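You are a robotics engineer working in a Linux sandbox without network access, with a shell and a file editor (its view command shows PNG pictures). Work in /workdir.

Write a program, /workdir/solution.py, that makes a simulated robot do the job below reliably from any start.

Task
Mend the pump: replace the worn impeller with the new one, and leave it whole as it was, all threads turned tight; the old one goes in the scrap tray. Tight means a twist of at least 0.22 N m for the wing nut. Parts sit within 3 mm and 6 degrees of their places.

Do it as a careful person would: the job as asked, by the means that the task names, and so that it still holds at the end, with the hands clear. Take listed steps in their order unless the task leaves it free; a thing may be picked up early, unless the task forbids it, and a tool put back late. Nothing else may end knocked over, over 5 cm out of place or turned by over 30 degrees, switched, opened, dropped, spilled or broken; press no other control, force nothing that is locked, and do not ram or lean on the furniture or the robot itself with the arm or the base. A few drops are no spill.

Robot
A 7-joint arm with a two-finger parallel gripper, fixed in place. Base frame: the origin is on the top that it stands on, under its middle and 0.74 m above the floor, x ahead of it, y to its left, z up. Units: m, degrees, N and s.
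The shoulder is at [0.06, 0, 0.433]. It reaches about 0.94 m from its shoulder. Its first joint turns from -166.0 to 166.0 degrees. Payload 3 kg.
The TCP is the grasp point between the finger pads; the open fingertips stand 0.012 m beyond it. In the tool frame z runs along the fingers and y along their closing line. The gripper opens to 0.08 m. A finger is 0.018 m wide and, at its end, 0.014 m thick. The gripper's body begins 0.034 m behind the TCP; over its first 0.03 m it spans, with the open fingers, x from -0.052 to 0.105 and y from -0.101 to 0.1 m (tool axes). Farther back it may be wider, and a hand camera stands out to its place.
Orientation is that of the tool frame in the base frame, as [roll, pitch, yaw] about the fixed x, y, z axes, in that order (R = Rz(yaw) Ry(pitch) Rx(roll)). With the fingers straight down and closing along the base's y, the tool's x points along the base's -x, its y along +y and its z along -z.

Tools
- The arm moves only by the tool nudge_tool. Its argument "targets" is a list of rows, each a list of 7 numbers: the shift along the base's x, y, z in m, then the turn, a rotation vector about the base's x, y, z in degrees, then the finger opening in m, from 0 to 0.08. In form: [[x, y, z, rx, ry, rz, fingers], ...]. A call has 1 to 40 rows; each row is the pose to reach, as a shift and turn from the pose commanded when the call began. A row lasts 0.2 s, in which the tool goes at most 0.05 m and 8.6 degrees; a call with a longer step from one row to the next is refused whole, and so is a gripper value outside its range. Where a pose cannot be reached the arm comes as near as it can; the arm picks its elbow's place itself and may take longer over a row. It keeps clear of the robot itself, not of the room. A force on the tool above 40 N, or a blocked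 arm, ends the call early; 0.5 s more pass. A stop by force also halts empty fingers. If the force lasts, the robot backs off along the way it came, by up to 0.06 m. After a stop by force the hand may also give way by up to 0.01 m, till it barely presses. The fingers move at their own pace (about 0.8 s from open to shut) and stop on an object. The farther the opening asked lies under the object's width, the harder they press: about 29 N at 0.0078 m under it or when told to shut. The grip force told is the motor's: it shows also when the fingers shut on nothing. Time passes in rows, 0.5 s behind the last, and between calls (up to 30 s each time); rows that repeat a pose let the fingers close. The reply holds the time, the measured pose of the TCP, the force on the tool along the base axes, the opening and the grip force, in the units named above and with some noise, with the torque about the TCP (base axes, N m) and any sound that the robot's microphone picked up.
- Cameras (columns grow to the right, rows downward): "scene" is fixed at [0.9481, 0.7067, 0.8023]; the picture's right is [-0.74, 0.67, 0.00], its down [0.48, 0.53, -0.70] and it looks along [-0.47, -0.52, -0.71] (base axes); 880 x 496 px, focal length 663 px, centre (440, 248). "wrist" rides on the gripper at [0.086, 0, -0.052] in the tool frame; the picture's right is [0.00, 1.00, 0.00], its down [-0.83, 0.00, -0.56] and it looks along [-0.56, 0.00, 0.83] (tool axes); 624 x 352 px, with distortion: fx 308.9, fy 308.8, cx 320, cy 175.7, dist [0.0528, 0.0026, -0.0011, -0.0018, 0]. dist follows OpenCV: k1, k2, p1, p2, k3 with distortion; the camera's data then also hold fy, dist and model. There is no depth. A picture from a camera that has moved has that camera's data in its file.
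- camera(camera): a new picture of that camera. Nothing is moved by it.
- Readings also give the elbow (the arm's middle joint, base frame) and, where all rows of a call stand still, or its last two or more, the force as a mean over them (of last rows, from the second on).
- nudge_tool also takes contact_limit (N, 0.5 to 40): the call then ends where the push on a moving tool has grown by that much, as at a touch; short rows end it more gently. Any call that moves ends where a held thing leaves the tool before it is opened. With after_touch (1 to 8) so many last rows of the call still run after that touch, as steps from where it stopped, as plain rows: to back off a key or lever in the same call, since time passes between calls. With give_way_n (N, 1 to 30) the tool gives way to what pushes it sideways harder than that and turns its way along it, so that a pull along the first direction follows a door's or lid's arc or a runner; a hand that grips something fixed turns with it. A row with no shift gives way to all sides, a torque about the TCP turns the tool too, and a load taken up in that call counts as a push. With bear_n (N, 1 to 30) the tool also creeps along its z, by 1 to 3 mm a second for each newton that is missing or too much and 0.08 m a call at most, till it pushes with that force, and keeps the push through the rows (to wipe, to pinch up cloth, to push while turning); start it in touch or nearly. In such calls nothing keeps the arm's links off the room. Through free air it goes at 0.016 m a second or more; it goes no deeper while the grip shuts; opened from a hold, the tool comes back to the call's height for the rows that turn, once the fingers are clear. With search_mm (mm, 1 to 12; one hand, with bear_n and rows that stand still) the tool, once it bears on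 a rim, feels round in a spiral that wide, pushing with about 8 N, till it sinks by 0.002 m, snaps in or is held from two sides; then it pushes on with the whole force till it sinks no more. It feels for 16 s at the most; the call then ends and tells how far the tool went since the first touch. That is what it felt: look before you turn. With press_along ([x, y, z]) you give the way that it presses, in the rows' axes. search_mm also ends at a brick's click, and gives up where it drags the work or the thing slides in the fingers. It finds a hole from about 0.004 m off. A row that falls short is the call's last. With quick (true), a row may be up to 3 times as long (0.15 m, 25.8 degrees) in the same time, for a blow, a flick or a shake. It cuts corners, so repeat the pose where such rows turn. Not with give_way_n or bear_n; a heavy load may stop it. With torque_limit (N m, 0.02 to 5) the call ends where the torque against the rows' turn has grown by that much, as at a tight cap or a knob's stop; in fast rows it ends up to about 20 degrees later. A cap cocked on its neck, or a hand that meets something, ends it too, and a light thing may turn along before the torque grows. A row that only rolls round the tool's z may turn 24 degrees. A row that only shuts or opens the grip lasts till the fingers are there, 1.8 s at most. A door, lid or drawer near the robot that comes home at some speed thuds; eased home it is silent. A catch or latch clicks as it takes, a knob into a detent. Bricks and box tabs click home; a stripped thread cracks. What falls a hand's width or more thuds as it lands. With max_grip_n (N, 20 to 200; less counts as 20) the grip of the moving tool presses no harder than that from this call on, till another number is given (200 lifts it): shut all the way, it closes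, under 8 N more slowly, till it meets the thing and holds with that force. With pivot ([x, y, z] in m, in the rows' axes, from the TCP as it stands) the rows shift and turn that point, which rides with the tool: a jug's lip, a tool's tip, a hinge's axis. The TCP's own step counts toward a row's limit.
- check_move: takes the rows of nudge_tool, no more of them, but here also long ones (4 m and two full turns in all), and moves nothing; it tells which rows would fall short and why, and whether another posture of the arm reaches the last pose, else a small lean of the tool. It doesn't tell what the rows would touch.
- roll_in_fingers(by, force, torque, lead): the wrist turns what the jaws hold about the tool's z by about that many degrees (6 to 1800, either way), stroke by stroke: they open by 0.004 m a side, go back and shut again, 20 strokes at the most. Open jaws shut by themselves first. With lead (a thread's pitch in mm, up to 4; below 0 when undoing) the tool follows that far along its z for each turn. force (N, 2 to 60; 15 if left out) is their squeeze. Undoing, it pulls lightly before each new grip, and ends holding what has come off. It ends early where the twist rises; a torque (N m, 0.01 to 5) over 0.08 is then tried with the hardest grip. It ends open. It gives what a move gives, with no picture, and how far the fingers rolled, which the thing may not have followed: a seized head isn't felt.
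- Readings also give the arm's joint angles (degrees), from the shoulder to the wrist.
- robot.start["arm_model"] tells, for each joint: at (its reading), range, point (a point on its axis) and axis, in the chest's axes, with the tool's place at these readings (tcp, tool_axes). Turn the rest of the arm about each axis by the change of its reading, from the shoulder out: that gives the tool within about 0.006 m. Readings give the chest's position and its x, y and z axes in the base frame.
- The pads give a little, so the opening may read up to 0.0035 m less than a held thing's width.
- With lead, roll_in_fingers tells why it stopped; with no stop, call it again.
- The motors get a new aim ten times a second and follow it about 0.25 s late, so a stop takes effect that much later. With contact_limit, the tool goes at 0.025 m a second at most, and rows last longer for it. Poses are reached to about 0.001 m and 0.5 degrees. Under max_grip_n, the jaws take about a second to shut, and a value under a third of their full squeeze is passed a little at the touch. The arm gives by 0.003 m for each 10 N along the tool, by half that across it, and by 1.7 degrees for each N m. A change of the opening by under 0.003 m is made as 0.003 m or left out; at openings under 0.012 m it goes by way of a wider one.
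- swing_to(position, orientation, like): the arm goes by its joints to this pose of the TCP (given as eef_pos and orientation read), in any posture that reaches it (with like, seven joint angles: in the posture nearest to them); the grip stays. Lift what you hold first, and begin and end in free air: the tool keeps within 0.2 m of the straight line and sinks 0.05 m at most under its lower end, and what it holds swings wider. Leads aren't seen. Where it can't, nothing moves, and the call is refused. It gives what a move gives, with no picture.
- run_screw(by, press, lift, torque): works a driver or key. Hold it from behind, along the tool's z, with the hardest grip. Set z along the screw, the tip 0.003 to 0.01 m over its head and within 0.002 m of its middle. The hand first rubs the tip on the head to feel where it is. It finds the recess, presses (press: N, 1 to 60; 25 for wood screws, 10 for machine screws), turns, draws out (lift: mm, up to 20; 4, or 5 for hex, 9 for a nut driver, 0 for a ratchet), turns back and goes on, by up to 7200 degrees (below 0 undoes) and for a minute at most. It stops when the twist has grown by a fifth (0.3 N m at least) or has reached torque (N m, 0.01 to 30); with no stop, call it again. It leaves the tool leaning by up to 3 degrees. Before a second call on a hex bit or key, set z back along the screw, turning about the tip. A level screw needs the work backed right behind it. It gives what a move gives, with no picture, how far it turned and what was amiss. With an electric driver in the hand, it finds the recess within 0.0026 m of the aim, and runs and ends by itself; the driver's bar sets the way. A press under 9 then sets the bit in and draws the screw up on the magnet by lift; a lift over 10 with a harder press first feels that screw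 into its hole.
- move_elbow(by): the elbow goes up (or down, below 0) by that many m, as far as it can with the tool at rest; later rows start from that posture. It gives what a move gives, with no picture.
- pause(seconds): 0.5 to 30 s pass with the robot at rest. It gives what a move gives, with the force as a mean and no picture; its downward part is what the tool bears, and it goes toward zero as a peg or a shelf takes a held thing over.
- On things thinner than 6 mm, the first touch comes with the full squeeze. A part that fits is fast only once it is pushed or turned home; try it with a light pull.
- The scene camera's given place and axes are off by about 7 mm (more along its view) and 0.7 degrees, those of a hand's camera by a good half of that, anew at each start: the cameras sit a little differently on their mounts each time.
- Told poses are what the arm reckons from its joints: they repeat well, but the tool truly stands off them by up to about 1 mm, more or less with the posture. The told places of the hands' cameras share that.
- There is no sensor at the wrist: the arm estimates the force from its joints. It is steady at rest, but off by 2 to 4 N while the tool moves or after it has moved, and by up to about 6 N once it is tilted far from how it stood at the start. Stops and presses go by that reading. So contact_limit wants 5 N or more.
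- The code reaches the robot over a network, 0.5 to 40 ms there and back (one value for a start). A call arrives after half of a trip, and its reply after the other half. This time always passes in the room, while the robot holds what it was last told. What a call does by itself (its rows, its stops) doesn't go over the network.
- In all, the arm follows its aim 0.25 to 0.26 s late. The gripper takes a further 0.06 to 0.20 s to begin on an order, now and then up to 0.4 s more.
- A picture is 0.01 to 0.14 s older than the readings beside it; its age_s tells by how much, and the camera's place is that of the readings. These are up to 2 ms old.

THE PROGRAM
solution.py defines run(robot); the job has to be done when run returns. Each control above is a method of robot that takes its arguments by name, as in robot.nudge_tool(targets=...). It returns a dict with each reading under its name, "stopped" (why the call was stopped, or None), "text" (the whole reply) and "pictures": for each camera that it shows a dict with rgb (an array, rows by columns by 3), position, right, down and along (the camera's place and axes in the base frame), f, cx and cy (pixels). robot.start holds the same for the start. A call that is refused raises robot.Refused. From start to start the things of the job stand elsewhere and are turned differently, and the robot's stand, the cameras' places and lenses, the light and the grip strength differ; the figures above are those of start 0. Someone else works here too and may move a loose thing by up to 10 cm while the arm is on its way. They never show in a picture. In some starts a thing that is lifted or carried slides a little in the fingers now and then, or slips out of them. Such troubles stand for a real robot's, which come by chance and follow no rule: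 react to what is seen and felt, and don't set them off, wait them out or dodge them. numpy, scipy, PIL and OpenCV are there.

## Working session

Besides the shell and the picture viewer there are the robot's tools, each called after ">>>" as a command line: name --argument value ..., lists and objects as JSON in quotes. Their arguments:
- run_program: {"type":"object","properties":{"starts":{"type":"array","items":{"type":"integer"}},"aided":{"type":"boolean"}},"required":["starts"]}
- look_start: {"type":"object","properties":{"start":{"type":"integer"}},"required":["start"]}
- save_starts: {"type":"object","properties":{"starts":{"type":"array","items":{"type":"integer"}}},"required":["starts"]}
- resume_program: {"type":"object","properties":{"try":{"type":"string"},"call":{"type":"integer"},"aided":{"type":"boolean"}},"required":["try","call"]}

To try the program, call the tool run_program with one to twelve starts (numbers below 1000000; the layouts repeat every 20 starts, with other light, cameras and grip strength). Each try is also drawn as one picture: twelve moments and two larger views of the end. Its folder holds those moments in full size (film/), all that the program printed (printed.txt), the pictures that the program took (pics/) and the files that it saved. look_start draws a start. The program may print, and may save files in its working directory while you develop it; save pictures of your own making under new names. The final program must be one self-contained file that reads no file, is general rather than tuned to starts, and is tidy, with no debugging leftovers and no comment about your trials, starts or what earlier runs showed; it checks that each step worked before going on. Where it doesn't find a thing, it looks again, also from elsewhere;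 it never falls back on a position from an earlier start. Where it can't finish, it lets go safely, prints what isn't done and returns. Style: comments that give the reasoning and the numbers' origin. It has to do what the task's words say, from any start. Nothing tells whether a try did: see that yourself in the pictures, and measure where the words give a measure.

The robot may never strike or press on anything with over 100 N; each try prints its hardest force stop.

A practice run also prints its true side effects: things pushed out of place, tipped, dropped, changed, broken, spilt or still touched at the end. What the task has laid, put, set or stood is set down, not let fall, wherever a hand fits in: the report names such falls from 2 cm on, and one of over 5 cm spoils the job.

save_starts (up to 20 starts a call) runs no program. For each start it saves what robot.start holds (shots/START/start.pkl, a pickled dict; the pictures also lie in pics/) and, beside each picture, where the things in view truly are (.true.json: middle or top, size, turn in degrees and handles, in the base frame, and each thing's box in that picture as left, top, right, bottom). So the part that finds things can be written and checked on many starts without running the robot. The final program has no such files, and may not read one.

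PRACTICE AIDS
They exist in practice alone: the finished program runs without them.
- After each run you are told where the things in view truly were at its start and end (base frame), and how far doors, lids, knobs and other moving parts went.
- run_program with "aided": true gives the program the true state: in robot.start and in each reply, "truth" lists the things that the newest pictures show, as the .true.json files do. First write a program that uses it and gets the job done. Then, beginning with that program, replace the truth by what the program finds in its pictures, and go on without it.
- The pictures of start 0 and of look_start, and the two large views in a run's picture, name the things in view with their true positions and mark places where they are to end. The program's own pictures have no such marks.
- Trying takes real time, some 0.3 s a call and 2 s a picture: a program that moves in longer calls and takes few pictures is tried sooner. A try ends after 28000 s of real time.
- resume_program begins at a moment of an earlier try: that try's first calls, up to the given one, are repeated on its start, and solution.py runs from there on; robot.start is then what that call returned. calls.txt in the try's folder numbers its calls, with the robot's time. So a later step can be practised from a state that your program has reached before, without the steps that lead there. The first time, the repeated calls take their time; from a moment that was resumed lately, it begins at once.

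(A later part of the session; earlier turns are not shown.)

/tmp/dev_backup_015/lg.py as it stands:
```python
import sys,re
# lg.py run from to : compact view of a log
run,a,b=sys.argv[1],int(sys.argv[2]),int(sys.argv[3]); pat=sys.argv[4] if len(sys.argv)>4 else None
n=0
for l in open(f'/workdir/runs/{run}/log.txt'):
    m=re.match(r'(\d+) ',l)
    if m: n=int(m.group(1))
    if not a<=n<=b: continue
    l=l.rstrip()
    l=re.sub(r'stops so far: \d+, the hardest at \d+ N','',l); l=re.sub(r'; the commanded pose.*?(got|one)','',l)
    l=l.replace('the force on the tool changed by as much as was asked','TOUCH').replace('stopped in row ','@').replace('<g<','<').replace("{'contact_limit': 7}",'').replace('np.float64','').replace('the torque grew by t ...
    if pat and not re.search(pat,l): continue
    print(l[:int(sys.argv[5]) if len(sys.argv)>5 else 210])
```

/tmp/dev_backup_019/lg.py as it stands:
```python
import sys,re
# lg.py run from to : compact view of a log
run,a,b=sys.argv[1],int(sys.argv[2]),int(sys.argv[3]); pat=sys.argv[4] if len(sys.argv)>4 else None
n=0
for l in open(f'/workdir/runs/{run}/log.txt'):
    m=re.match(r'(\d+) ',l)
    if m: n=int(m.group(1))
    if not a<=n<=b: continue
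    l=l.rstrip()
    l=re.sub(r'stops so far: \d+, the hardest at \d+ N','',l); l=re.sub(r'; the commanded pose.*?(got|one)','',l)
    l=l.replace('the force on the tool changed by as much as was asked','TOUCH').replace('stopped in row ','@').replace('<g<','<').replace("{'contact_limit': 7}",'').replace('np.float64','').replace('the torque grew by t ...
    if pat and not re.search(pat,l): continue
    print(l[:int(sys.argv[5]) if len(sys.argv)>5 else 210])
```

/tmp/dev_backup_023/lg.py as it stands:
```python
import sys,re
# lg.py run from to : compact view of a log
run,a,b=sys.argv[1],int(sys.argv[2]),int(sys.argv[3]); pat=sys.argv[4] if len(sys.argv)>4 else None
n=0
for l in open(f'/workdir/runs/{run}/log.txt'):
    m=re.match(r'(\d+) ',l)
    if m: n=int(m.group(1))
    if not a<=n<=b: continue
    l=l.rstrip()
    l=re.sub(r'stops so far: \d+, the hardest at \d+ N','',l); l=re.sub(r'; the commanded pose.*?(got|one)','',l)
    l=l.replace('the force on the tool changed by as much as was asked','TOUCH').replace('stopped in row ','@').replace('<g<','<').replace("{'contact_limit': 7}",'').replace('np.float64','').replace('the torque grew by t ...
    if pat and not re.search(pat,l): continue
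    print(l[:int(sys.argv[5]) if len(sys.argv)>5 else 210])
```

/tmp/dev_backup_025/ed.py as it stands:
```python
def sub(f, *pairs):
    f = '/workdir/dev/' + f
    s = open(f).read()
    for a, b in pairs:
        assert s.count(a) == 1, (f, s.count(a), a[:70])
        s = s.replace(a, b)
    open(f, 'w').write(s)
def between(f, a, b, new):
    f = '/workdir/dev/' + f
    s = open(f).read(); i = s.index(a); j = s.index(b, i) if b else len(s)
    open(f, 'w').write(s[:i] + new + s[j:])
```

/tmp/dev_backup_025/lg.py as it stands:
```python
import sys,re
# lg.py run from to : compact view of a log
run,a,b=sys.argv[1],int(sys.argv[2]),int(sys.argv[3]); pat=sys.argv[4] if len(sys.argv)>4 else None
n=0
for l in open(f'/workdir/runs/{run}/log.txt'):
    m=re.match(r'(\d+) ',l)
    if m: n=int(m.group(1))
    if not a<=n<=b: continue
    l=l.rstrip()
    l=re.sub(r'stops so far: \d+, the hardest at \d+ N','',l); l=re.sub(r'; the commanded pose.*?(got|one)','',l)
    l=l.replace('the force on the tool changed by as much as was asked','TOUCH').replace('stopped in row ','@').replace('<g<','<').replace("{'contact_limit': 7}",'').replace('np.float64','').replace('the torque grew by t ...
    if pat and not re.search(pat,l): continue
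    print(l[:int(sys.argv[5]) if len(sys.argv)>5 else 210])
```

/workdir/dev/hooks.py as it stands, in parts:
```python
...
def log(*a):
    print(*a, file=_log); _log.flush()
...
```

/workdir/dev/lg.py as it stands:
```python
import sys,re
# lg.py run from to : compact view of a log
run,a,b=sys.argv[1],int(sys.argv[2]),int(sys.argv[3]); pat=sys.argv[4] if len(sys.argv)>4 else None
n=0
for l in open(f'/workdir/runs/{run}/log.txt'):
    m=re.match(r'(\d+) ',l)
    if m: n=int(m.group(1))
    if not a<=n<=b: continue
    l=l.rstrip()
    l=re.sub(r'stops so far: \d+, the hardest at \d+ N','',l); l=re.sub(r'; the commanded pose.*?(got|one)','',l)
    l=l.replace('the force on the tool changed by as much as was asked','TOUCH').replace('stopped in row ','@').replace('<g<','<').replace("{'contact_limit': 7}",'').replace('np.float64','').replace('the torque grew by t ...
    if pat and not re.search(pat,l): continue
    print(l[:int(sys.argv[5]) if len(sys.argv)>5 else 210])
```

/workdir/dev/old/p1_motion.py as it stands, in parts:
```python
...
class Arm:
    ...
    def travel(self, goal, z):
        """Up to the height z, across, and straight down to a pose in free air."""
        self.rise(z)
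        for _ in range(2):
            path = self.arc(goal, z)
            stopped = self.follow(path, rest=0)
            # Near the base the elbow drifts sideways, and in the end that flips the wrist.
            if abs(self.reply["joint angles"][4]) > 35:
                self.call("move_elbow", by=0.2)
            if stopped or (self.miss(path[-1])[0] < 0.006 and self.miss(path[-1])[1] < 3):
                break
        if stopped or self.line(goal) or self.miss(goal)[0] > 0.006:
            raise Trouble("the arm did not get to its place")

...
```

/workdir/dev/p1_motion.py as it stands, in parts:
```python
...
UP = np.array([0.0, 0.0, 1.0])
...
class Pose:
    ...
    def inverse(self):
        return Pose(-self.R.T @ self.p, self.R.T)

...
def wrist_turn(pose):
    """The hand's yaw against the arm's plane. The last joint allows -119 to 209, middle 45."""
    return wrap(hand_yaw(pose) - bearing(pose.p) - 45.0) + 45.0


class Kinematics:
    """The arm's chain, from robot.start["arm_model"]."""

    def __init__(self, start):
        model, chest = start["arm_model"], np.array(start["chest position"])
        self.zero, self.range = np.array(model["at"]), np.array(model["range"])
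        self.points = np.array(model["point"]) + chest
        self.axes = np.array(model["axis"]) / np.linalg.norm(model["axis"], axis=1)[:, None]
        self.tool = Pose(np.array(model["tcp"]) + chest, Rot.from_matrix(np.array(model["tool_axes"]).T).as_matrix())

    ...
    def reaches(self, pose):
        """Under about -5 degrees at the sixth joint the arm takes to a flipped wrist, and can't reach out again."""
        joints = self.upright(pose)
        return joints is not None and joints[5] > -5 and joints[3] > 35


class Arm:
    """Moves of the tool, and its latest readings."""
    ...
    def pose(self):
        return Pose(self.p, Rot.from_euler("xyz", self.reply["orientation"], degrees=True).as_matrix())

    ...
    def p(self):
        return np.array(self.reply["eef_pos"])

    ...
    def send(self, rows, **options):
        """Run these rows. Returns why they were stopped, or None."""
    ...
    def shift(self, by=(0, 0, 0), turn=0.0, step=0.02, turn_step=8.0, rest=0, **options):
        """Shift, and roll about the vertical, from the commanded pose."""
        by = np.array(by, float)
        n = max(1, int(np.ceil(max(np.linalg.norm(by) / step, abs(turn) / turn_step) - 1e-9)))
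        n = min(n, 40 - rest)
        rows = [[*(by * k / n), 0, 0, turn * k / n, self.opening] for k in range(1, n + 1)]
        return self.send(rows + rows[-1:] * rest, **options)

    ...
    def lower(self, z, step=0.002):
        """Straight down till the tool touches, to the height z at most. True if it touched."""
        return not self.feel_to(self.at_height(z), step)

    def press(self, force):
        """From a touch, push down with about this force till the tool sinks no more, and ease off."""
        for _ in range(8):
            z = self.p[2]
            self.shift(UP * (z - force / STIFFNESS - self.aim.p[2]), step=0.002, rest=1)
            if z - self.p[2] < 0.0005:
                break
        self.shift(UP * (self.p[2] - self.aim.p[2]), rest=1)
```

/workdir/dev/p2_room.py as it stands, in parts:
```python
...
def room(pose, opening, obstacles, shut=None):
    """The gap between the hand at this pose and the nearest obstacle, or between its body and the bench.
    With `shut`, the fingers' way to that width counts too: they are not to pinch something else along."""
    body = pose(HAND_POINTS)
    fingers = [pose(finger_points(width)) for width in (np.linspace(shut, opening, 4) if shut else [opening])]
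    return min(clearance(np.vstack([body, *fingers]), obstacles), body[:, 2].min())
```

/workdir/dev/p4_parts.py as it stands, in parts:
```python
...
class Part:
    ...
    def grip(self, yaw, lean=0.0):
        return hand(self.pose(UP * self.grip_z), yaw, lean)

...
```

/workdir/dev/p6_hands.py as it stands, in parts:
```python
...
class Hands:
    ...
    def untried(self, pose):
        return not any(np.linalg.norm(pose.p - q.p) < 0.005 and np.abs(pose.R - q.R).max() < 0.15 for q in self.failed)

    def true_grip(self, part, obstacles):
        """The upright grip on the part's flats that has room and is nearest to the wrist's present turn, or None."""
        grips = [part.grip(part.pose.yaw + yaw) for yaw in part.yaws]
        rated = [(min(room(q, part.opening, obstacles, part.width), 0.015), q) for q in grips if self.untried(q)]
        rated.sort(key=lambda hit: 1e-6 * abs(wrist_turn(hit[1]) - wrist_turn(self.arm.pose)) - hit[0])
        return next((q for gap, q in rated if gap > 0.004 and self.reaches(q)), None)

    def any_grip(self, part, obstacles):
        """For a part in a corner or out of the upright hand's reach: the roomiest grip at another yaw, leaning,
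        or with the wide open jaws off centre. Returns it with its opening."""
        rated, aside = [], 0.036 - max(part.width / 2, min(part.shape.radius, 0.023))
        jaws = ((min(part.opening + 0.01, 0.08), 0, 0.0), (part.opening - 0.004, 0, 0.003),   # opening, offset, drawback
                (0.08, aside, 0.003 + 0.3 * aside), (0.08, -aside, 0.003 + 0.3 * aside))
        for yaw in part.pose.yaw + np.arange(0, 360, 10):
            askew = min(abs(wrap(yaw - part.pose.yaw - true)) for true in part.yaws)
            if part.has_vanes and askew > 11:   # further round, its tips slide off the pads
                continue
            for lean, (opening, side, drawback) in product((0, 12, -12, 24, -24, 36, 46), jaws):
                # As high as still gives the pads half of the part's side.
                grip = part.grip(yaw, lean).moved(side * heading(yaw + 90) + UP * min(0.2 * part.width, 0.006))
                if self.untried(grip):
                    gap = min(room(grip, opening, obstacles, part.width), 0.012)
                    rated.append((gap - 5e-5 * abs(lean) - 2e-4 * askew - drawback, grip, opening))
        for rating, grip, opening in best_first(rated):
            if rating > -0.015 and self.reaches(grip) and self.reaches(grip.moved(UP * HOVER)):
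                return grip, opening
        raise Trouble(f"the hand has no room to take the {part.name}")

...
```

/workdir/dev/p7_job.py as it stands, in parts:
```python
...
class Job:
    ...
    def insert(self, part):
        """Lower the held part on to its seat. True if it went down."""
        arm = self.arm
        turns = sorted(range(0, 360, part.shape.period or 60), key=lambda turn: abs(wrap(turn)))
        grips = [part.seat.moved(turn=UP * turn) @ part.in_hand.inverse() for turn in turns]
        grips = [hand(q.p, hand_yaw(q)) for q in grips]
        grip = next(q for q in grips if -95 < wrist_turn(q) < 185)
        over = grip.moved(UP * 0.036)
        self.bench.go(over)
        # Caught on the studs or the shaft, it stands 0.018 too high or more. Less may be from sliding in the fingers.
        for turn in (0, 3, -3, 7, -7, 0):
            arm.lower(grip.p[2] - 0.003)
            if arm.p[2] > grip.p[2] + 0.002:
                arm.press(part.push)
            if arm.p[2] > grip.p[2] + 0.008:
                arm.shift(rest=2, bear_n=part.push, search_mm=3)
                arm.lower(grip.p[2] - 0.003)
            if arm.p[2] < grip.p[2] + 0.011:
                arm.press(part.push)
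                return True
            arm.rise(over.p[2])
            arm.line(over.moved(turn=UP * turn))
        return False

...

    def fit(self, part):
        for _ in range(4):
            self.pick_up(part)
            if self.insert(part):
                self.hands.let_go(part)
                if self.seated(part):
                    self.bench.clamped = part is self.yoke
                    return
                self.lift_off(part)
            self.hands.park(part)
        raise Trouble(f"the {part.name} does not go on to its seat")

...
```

```bash
cd /workdir; cat > /tmp/t21.py <<'EOF'
import re,glob,sys
for f in sorted(glob.glob('/workdir/runs/%s_start*/log.txt'%sys.argv[1])):
    cur=[]
    for l in open(f):
        m=re.match(r'(\d+) \d+s (\S*insert\S*) \[([-\d.]+), ([-\d.]+), ([-\d.]+)\] y(\S+) \S+ F \[(\S+), (\S+), (\S+)\] T (\S+)',l)
        if m and 'travel' not in m.group(2): cur.append(m)
        x=re.match(r"   >> insert \('([a-z ]+)'",l)
        if x:
            if sys.argv[2] in x.group(1): print(f.split('start')[1][:-8],cur[0].group(1),'y',cur[0].group(6),' '.join('%s%s/%s'%(m.group(2).replace('_slippy<','')[0],m.group(5),m.group(9)) for m in cur),end=' ')
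            cur=[]
        x=re.match(r"   >> seated \('([a-z ]+)', (.*)",l)
        if x and sys.argv[2] in x.group(1): print(x.group(2))
EOF
python /tmp/t21.py 028 new; python /tmp/t21.py 027 new;  python /tmp/t21.py 023 new; python /tmp/t21.py 028 yoke; python dev/lg.py 028_start110 380 400 'lift_off|draw_off' 150
```

```text
100 439 y -29.7 f93.5/1 f93.5/1 p86.2/2 p82.6/11 p82.4/25 p82.4/1 p82.3/22 p82.3/2 True, [0.5, 0.3, -0.6], 0.5, 1.0)
101 440 y 149.8 f83.1/0 f83.1/-1 p82.9/18 p82.9/0 True, [1.1, -0.3, -0.6], 0.6, 0.6)
102 441 y 30.1 f101.4/0 f101.3/-2 p100.9/19 p100.8/-1 i82.4/9 f82.4/0 p81.9/19 p81.7/16 p81.7/0 True, [0.2, 0.5, -0.8], 1.5, 2.5)
103 422 y -30.1 f99.6/-1 f99.6/-1 p96.9/14 p95.8/17 p95.4/19 p95.3/-1 i84.2/8 f84.2/0 p84.0/23 p84.0/-1 True, [-0.2, 0.2, -0.4], -1.1, 1.8)
105 439 y 30.2 f100.7/3 f96.2/3 f96.0/4 p88.5/4 p82.8/10 p82.6/25 p82.6/4 p82.3/22 p82.3/2 True, [1.1, 0.7, -1.1], 1.1, 1.7)
106 442 y 135.3 f97.9/2 f97.5/1 p93.7/10 p88.8/7 p82.9/5 p82.8/20 p82.8/1 p82.6/19 p82.6/2 True, [-0.1, 0.5, -0.5], 1.7, 2.6)
107 456 y 15.2 f98.4/2 f96.8/1 f96.7/3 p93.8/13 p91.6/16 p89.2/16 p86.9/17 p85.0/18 p83.7/19 p83.6/21 p83.6/3 p83.6/21 p83.6/2 True, [0.1, 0.2, -0.4], 1.2, 1.7)
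108 449 y -30.0 f96.4/-2 f96.3/0 p89.9/2 p83.6/3 p82.8/17 p82.7/21 p82.6/-2 p82.5/21 p82.5/1 True, [0.6, 0.6, -1.2], 0.2, 0.5)
110 443 y -29.9 f98.1/1 f97.9/1 p94.5/12 p91.9/13 p90.6/17 p90.5/19 p90.5/0 p90.5/20 p90.5/1 False, [1.3, 0.7, 6.1], -0.5, 2.0)
110 497 y 90.2 f98.2/1 f98.2/1 p96.0/14 p95.3/17 p92.5/12 p90.3/14 p90.3/19 p90.3/1 p90.2/20 p90.2/1 False, [1.1, 0.8, 6.2], -0.2, 1.4)
110 579 y 89.9 f100.9/0 f90.9/1 f90.9/1 p90.6/19 p90.6/1 p90.5/20 p90.5/1 False, [0.7, 0.8, 6.5], 0.1, 1.5)
110 630 y 89.9 f99.4/-3 f98.1/-1 p96.4/14 p95.6/16 p94.8/17 p94.3/17 p87.2/-1 p82.5/8 p82.3/19 p82.3/-1 p82.2/18 p82.2/0 True, [0.5, 0.7, -0.3], 0.8, 1.6)
111 440 y 150.2 f89.8/2 f89.8/2 p85.3/9 p82.7/17 p82.6/21 p82.6/3 p82.5/20 p82.5/2 True, [-0.0, 0.1, -0.5], 1.5, 1.8)
115 443 y -59.8 f100.8/0 f88.6/0 f88.4/-1 p82.8/5 p82.6/18 p82.6/0 p82.4/20 p82.5/-1 True, [0.0, -0.6, -0.6], -0.2, 0.5)
119 438 y 29.8 f100.3/6 f100.2/2 p92.8/1 p85.6/4 p82.4/14 p82.3/21 p82.4/2 p82.2/20 p82.3/2 True, [0.5, 0.2, -0.4], 1.1, 1.7)
12 532 y -134.8 f94.9/-4 f94.9/1 p87.6/2 p83.2/11 p82.9/27 p83.0/2 p82.8/13 p82.8/2 True, [1.0, -0.0, -0.8], 0.5, 1.0)
2 494 y 29.9 f101.4/-1 f101.4/3 p93.5/-1 p93.5/-1 f95.7/-1 f94.9/-2 p92.5/12 p90.5/12 p88.3/12 p85.5/12 p83.3/12 p82.3/17 p82.3/20 p82.3/0 p82.3/20 p82.3/0 True, [0.4, 0.4, -0.3], 0.9, 2.3)
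3 490 y 89.9 f101.3/3 f101.3/3 p95.8/7 p94.0/21 p93.8/25 p93.9/4 i93.5/11 f93.5/1 p93.3/22 p93.3/2 True, [-0.0, -0.1, -0.5], 0.2, 1.7)
4 490 y 29.7 f97.7/2 f97.4/1 p94.1/12 p91.8/13 p89.5/14 p87.8/14 p85.5/14 p82.8/13 p82.7/20 p82.7/1 p82.5/21 p82.5/2 True, [0.1, -0.1, -0.3], 1.8, 3.1)
6 467 y -165.0 f100.5/1 f100.5/2 p97.9/15 p96.5/18 p96.3/20 p96.2/1 i85.4/10 f85.4/1 p85.2/21 p85.2/1 True, [-0.4, -0.0, -0.5], 1.2, 2.4)
8 579 y -30.3 f97.8/3 f97.6/2 p94.9/15 p94.1/20 p94.0/20 p94.0/1 i82.7/11 f82.6/2 p82.5/20 p82.5/2 True, [0.2, 0.8, -0.8], -0.6, 0.7)
0 730 y -29.9 f96.6/-2 f96.5/0 p89.2/0 p85.8/11 p82.7/12 p82.5/17 p82.5/0 p82.3/20 p82.2/-1 True, [0.5, 0.4, -1.2], 0.2, 0.3)
11 517 y 149.4 f94.1/2 f94.0/2 p89.7/10 p85.0/8 p82.4/14 p82.2/21 p82.3/3 p82.1/20 p82.1/0 True, [0.6, 0.2, -0.5], 0.6, 1.2)
12 449 y -135.1 f98.0/2 f97.9/2 p90.0/0 p85.5/10 p82.2/12 p82.0/26 p82.0/2 p81.9/21 p81.8/2 True, [0.7, -1.0, -0.4], -0.1, 0.4)
3 474 y -30.2 f82.8/3 f82.8/4 p82.5/22 p82.4/2 True, [0.5, 0.1, -0.8], 0.2, 0.6)
4 471 y 90.1 f101.5/1 f101.4/1 p93.2/1 p86.2/2 p82.9/14 p82.7/20 p82.6/2 p82.4/20 p82.4/2 True, [0.5, 0.4, -1.0], 1.7, 2.8)
6 505 y 135.1 f95.6/-6 f95.4/-1 p90.9/9 p85.7/9 p82.8/14 p82.7/21 p82.6/1 p82.5/21 p82.5/1 True, [-0.3, 0.6, -0.5], 1.2, 2.4)
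7 518 y 134.9 f85.6/-6 f85.6/0 p82.9/9 p82.8/16 p82.7/-2 p82.6/20 p82.5/-2 True, [0.1, 0.8, -0.7], 0.7, 0.9)
8 468 y 30.3 f100.2/2 f99.7/1 p96.7/13 p95.7/20 p94.9/20 p94.0/21 p93.9/22 p93.8/3 i82.6/11 f82.6/4 p82.4/22 p82.4/3 True, [0.4, 0.4, -0.5], 1.1, 1.4)
100 531 y -179.9 f113.3/2 f113.2/2 p113.2/7 p113.2/2 True, [1.2, 0.1, 0.2], -0.1, 0.3)
101 495 y 150.0 f112.8/2 p112.8/3 p112.8/-2 True, [0.0, -0.2, -0.2], 0.1, 0.2)
102 501 y 29.9 f113.9/1 f113.8/1 p113.6/6 p113.8/-1 True, [-0.2, -0.4, 0.2], 0.1, 0.3)
103 483 y 90.1 f113.0/0 f113.0/0 p113.0/6 p112.9/2 True, [0.8, 0.5, 0.2], -0.0, 0.2)
105 499 y 29.9 f113.7/3 f113.7/4 p113.6/8 p113.6/4 True, [0.7, -0.4, -0.0], 0.1, 0.3)
106 500 y 75.1 f113.3/5 p113.3/4 p113.3/0 True, [-0.2, 0.3, 0.4], 0.1, 0.4)
107 518 y 105.0 f113.4/2 f113.4/3 p113.4/8 p113.4/2 True, [0.2, 0.7, -0.2], 0.2, 0.1)
108 508 y 90.1 f134.9/0 f134.9/1 p134.8/5 p134.9/0 i128.5/6 f128.5/0 r148.7/-1 i149.7/-1 f134.8/0 f134.6/0 p134.6/5 p134.6/0 i116.4/4 f116.4/0 p116.3/6 p116.4/0 False, [2.5, -0.0, 3.1], -1.8, 1.6)
108 568 y -30.0 f113.0/1 f112.9/1 p112.9/5 p112.9/0 True, [0.0, -1.0, -0.1], -0.2, 0.4)
110 702 y 59.9 f114.0/4 p114.0/4 p114.0/-2 True, [0.8, 0.6, 0.0], -0.1, 0.2)
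111 499 y 60.0 f113.6/1 f113.5/6 p113.5/6 p113.5/1 True, [0.9, -0.1, 0.2], 0.0, 0.3)
115 502 y -90.0 f113.3/0 f113.3/0 p113.3/5 p113.3/0 True, [0.0, -1.0, 0.1], -0.0, 0.6)
119 498 y 30.1 f113.0/0 f112.8/2 p112.8/8 p112.8/1 True, [1.2, -0.0, -0.1], -0.0, 0.3)
385 555s jaws<reach_for<lift_off<pick_up [482.1, 160.7, 154.8] y101.8 l0 F [-1, 0, 1] T 0.3 w53.8 j [145, -6, 16, -75]
387 557s travel<go<reach_for<lift_off [480.1, 169.8, 159.9] y90.0 l-0 F [-1, 2, 0] T -0.13 w53.8 j [145, -3, 17, -65]
388 558s travel<go<reach_for<lift_off [480.0, 170.2, 117.9] y90.1 l-0 F [-1, 0, 0] T 0.24 w53.8 j [143, -5, 11, -64]
389 561s feel_to<reach_for<lift_off<pick_up [479.8, 169.9, 83.6] y90.0 l-0 F [-1, 1, 1] T 0.23 w53.8 j [141, -6, 7, -63] 
390 563s jaws<close_on<reach_for<lift_off [480.0, 169.9, 83.7] y90.0 l-0 F [0, 1, 1] T 0.25 w44.9 j [141, -6, 7, -63]
391 563s jaws<close_on<reach_for<lift_off [480.0, 169.9, 83.7] y90.0 l-0 F [-1, 1, 1] T 0.25 w44.9 j [141, -6, 7, -63]
392 568s draw_off<lift_off<pick_up<scrap [479.5, 169.8, 118.3] y90.0 l-0 F [0, 0, 0] T -0.14 w44.9 j [143, -6, 11, -63] {'contact_limit': 30}
```

```bash
cd /workdir; sed -n '449,453p' runs/028_start110/calls.txt | cut -c1-150; cat > solution.py <<'EOF'
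import numpy as np
def run(robot):
    def show(t,r): print(t,np.round(np.array(r['eef_pos'])*1000,1),r['orientation'],r['contact_force'],r['torque'][2],r['stopped'],[x for x in r['text'].split('\n') if 'felt' in x or 'search' in x or 'sank' in x])
    show('start',robot.start)
    show('search',robot.nudge_tool(targets=[[0,0,0,0,0,0,0]]*3,bear_n=25,search_mm=3))
    show('rock',robot.nudge_tool(targets=[[0,0,0,0,0,a,0] for a in (1,2,3,2,1,0,-1,-2,-3,-2,-1,0,0,0)],bear_n=15))
EOF
```

```text
449 656.5 s nudge_tool
450 658.0 s nudge_tool
451 659.0 s nudge_tool
452 659.9 s nudge_tool
453 660.8 s nudge_tool
```

>>> resume_program --try "028_start110" --call 451

```text
start 110: the program ran to its end; ended at 669 s after 2 calls; force stops 0; side effects: impeller new is still touched; picture: runs/029_start110/film.png
truly, at the start (base frame, m): new impeller middle [0.447, 0.304, 0.01], turned 4.0 degrees; impeller cup middle [0.48, 0.17, 0.076], turned 180.0 degrees; clamp yoke middle [0.48, 0.156, 0.105], turned 180.0 degrees; wing nut middle [0.48, 0.114, 0.109], turned 180.0 degrees; wing nut middle [0.529, 0.198, 0.109], turned 180.0 degrees; wing nut middle [0.432, 0.198, 0.109], turned 180.0 degrees; pump scrap top [0.81, 0.15, 0.004], turned 180.0 degrees
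truly, at the end (base frame, m): new impeller middle [0.48, 0.17, 0.076], turned 60.0 degrees; impeller cup middle [0.635, 0.07, 0.016], turned 37.0 degrees; clamp yoke middle [0.661, 0.176, 0.012], turned -178.0 degrees; wing nut middle [0.615, 0.285, 0.009], turned -26.0 degrees; wing nut middle [0.74, 0.26, 0.009], turned -47.0 degrees; wing nut middle [0.695, 0.285, 0.009], turned -59.0 degrees; worn impeller middle [0.814, 0.148, 0.014], turned 101.0 degrees; pump scrap top [0.811, 0.15, 0.004], turned 180.0 degrees; pump leaflet middle [0.507, -0.125, 0.133], turned -169.0 degrees; scrap tray middle [0.811, 0.15, 0.015], turned 180.0 degrees
start [480.3 170.1  90.3] [179.9, 0.0, 150.1] [3.6, 3.1, 0.6] 0.21 None []
search [480.  169.9  88.3] [179.8, -0.2, 150.0] [2.4, 2.4, -2.1] -0.09 stopped in row 3: it sank and bears again, or is held from two sides; the commanded pose is now the measured one ['stopped in row 3: it sank and bears again, or is held from two sides; the commanded pose is now the measured one']
rock [480.1 169.8  82.5] [179.7, -0.1, 149.7] [-3.9, 0.3, 13.5] 0.36 None []
```

```bash
cd /workdir; cat > /tmp/e6.py <<'EOF'
exec(open('/workdir/dev/ed.py').read())
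sub('p1_motion.py',
('''        self.shift(UP * (self.p[2] - self.aim.p[2]), rest=1)
''','''        self.shift(UP * (self.p[2] - self.aim.p[2]), rest=1)

    def ease_in(self, force):
        """For a held part that binds or stands on a rim: rock it under this push, then feel round for the hole."""
        self.send([[0, 0, 0, 0, 0, turn, self.opening] for turn in (1, 2, 2, 1, 0, -1, -2, -2, -1, 0, 0)], bear_n=force)
        self.shift(rest=2, bear_n=force, search_mm=3)
'''))
sub('p7_job.py',
('''            if arm.p[2] > grip.p[2] + 0.008:
                arm.shift(rest=2, bear_n=part.push, search_mm=3)
                arm.lower(grip.p[2] - 0.003)
''','''            for _ in range(2):
                if arm.p[2] > grip.p[2] + 0.003:
                    arm.ease_in(min(part.push, 18))
                    arm.lower(grip.p[2] - 0.003)
'''),
('''    def fit(self, part):
        for _ in range(4):
''','''    def fit(self, part):
        for _ in range(6):
'''),
("if -95 < wrist_turn(q) < 185)","if wrist_is_free(q))"))
sub('p1_motion.py',
('''class Kinematics:
''','''def wrist_is_free(pose):
    return abs(wrist_turn(pose) - 45.0) < 140.0


class Kinematics:
'''))
between('p6_hands.py','    def true_grip(','    def any_grip(','''    def true_grip(self, part, obstacles):
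        """The upright grip on the part's flats that has room, or None. Among equals it is one that can seat
        the part the way round that it was, and then the nearest to the wrist's present turn."""
        def rating(gap, grip):
            seats = wrist_is_free(part.seat @ part.pose.inverse() @ grip)
            return min(gap, 0.015) + 0.002 * seats - 1e-6 * abs(wrist_turn(grip) - wrist_turn(self.arm.pose))

        grips = [part.grip(part.pose.yaw + yaw) for yaw in part.yaws]
        gaps = [(room(q, part.opening, obstacles, part.width), q) for q in grips if self.untried(q)]
        return next((q for gap, q in sorted(gaps, key=lambda hit: -rating(*hit)) if gap > 0.004 and self.reaches(q)), None)

''')
EOF
python /tmp/e6.py; cat > /tmp/x_res.py <<'EOF'

def run(robot):
    Kinematics.__init__ = lambda s, st: None
    arm = Arm(robot); arm.opening = 0.0; z = 0.083
    def show(t): print(t, np.round(arm.p * 1000, 1), arm.reply['contact_force'], arm.twist, arm.reply['time'])
    arm.lower(z - 0.003); show('lower')
    if arm.p[2] > z + 0.002: arm.press(25); show('press')
    for _ in range(2):
        if arm.p[2] > z + 0.003:
            arm.ease_in(18); show('ease'); arm.lower(z - 0.003); show('lower')
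    arm.press(25); show('press')
EOF
cat dev/p[1-9]_*.py /tmp/x_res.py > solution.py
```

```text
(no output)
```

>>> resume_program --try "028_start110" --call 449

```text
start 110: the program ran to its end; ended at 683 s after 8 calls; force stops 0; side effects: impeller new is still touched; picture: runs/030_start110/film.png
truly, at the start (base frame, m): new impeller middle [0.447, 0.304, 0.01], turned 4.0 degrees; impeller cup middle [0.48, 0.17, 0.076], turned 180.0 degrees; clamp yoke middle [0.48, 0.156, 0.105], turned 180.0 degrees; wing nut middle [0.48, 0.114, 0.109], turned 180.0 degrees; wing nut middle [0.529, 0.198, 0.109], turned 180.0 degrees; wing nut middle [0.432, 0.198, 0.109], turned 180.0 degrees; pump scrap top [0.81, 0.15, 0.004], turned 180.0 degrees
truly, at the end (base frame, m): new impeller middle [0.48, 0.17, 0.076], turned 60.0 degrees; impeller cup middle [0.635, 0.07, 0.016], turned 37.0 degrees; clamp yoke middle [0.661, 0.176, 0.012], turned -178.0 degrees; wing nut middle [0.615, 0.285, 0.009], turned -26.0 degrees; wing nut middle [0.74, 0.26, 0.009], turned -47.0 degrees; wing nut middle [0.695, 0.285, 0.009], turned -59.0 degrees; worn impeller middle [0.814, 0.148, 0.014], turned 101.0 degrees; pump scrap top [0.811, 0.15, 0.004], turned 180.0 degrees; pump leaflet middle [0.507, -0.125, 0.133], turned -169.0 degrees; scrap tray middle [0.811, 0.15, 0.015], turned 180.0 degrees
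lower [480.3 170.1  90.3] [1.1, 1.4, 1.3] 0.25 657.7
press [480.3 170.1  90.3] [3.3, 3.4, 0.1] 0.22 660.1
ease [480.4 170.1  82.4] [1.8, 3.8, 7.8] 0.17 679.5
lower [480.4 170.1  82.3] [0.1, 1.2, -0.3] 0.1 680.7
press [480.5 170.1  82.3] [0.2, 1.5, 0.3] 0.21 683.1
```

>>> resume_program --try "028_start110" --call 504

```text
start 110: the program ran to its end; ended at 766 s after 8 calls; force stops 0; side effects: impeller new is still touched; picture: runs/031_start110/film.png
truly, at the start (base frame, m): new impeller middle [0.447, 0.304, 0.01], turned 4.0 degrees; impeller cup middle [0.48, 0.17, 0.076], turned 180.0 degrees; clamp yoke middle [0.48, 0.156, 0.105], turned 180.0 degrees; wing nut middle [0.48, 0.114, 0.109], turned 180.0 degrees; wing nut middle [0.529, 0.198, 0.109], turned 180.0 degrees; wing nut middle [0.432, 0.198, 0.109], turned 180.0 degrees; pump scrap top [0.81, 0.15, 0.004], turned 180.0 degrees
truly, at the end (base frame, m): new impeller middle [0.48, 0.17, 0.077], turned 59.0 degrees; impeller cup middle [0.635, 0.07, 0.016], turned 37.0 degrees; clamp yoke middle [0.661, 0.176, 0.012], turned -178.0 degrees; wing nut middle [0.615, 0.285, 0.009], turned -26.0 degrees; wing nut middle [0.74, 0.26, 0.009], turned -47.0 degrees; wing nut middle [0.695, 0.285, 0.009], turned -59.0 degrees; worn impeller middle [0.814, 0.148, 0.014], turned 101.0 degrees; pump scrap top [0.811, 0.15, 0.004], turned 180.0 degrees; pump leaflet middle [0.507, -0.125, 0.133], turned -169.0 degrees; scrap tray middle [0.811, 0.15, 0.015], turned 180.0 degrees
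lower [480.4 170.3  90.2] [0.1, 0.9, 1.1] 0.18 740.5
press [480.4 170.3  90.1] [-0.1, 1.1, 1.2] 0.14 742.9
ease [480.  170.3  82.8] [5.9, 0.6, 4.8] 0.16 762.3
lower [480.  170.3  82.8] [-1.5, 0.1, -0.9] 0.15 763.4
press [480.1 170.4  82.7] [-0.2, -0.2, -0.1] 0.13 765.8
```

```bash
cd /workdir && ls dev && wc -l dev/p[1-9]_*.py && cat dev/build.sh && python dev/lg.py 028_start100 483 499 . 260
```

```text
an.sh
base.py
build.sh
cam.py
dbg.py
drops.py
ed.py
ev2.py
evdrops.py
fake.py
hooks.py
leaf.pkl
lg.py
lib.py
mkdrops.py
mont.py
old
p1_motion.py
p2_room.py
p3_sight.py
p4_parts.py
p5_bench.py
p6_hands.py
p7_job.py
pm.py
solution_024.py
x_drop.py
x_slip.py
x_survey.py
x_t.py
  330 dev/p1_motion.py
   65 dev/p2_room.py
  367 dev/p3_sight.py
   95 dev/p4_parts.py
  325 dev/p5_bench.py
  252 dev/p6_hands.py
  394 dev/p7_job.py
 1828 total
#!/bin/sh
cd /workdir && cat dev/p[1-9]_*.py $1 dev/hooks.py > solution.py && python -c "import ast;ast.parse(open('solution.py').read())" && python -m pyflakes solution.py 2>/dev/null | head; wc -l solution.py
483 720s rise<feel_top<seated<fit [480.8, 169.8, 134.0] y90.2 l-0 F [-1, -2, 0] T -0.17 w0.0 j [142, -29, 16, -46]
   >> seated ('cup', True, [0.0, 0.0, 1.0], 0.0, 0.0)
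484 721s jaws<take<pick_up<fit [480.7, 169.9, 133.8] y90.2 l-0 F [-1, -2, 1] T -0.08 w79.6 j [142, -29, 16, -46]
485 722s rise<travel<go<watch [480.6, 170.2, 159.9] y90.2 l-0 F [-2, -1, 1] T -0.28 w79.6 j [144, -25, 19, -50]
486 726s travel<go<watch<take [660.6, 189.8, 159.8] y-146.8 l-0 F [0, 0, 2] T -0.3 w79.6 j [105, -45, 44, -168]
487 728s travel<go<watch<take [660.4, 190.3, 160.0] y-146.8 l0 F [-1, -1, 2] T -0.3 w79.6 j [108, -10, 35, -188] {'by': 0.2} out of reach, approached as far as the arm can: row 1
488 729s travel<go<watch<take [659.9, 189.9, 70.5] y-146.8 l-0 F [-4, -2, 0] T -0.09 w79.6 j [103, -14, 28, -186]
489 PIC watch<take<pick_up impeller cup(480, 170, 76) y-180.0 t0
   >> watch ('yoke', True, '[657.7, 189.6, 0.0] y32.9')
490 734s travel<go<watch<take [660.2, 189.8, 71.2] y62.9 l-0 F [-1, -2, 1] T -0.15 w79.6 j [102, 29, 31, -64]
491 735s travel<go<watch<take [660.1, 189.9, 71.0] y63.0 l-0 F [-1, -2, 1] T -0.14 w79.6 j [102, 29, 31, -64]
492 PIC watch<take<pick_up
   >> watch ('yoke', True, '[659.9, 191.6, 0.0] y33.2')
493 736s jaws<take<pick_up<fit [660.1, 189.9, 71.1] y63.0 l-0 F [-1, -1, 1] T -0.14 w43.6 j [102, 29, 31, -64]
494 741s feel_to<take<pick_up<fit [658.2, 189.8, 21.2] y63.0 l-0 F [-1, -1, 1] T -0.16 w43.6 j [99, 30, 27, -64]   @18: the force on the tool passed its limit at 40 N (the readings are from after the stop)
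495 742s feel_to<take<pick_up<fit [658.2, 189.8, 20.8] y63.0 l-0 F [0, -1, 2] T -0.2 w43.6 j [98, 30, 27, -64]  
496 743s jaws<close_on<take<pick_up [658.2, 189.9, 20.9] y63.0 l-0 F [-1, -1, 2] T -0.21 w23.2 j [98, 30, 27, -64]  
   >> close_on ('yoke', True, '[659.1, 190.5, 0.0] y33.2', [-0.9, -0.0, 20.9])
497 744s rise<travel<go<insert [657.8, 189.9, 128.7] y63.1 l-0 F [-2, -2, 1] T -0.08 w0.0 j [106, 25, 34, -61]   @4: the held thing left the tool
   >> SLIPPED
498 745s rise<find_fallen<find_again [657.8, 189.4, 159.7] y63.0 l-0 F [-2, -2, 0] T -0.3 w0.0 j [108, 23, 36, -60]  
499 746s jaws<find_fallen<find_again [657.7, 189.8, 160.1] y63.0 l-0 F [-2, -1, 0] T -0.22 w80.0 j [108, 23, 36, -60]  
```

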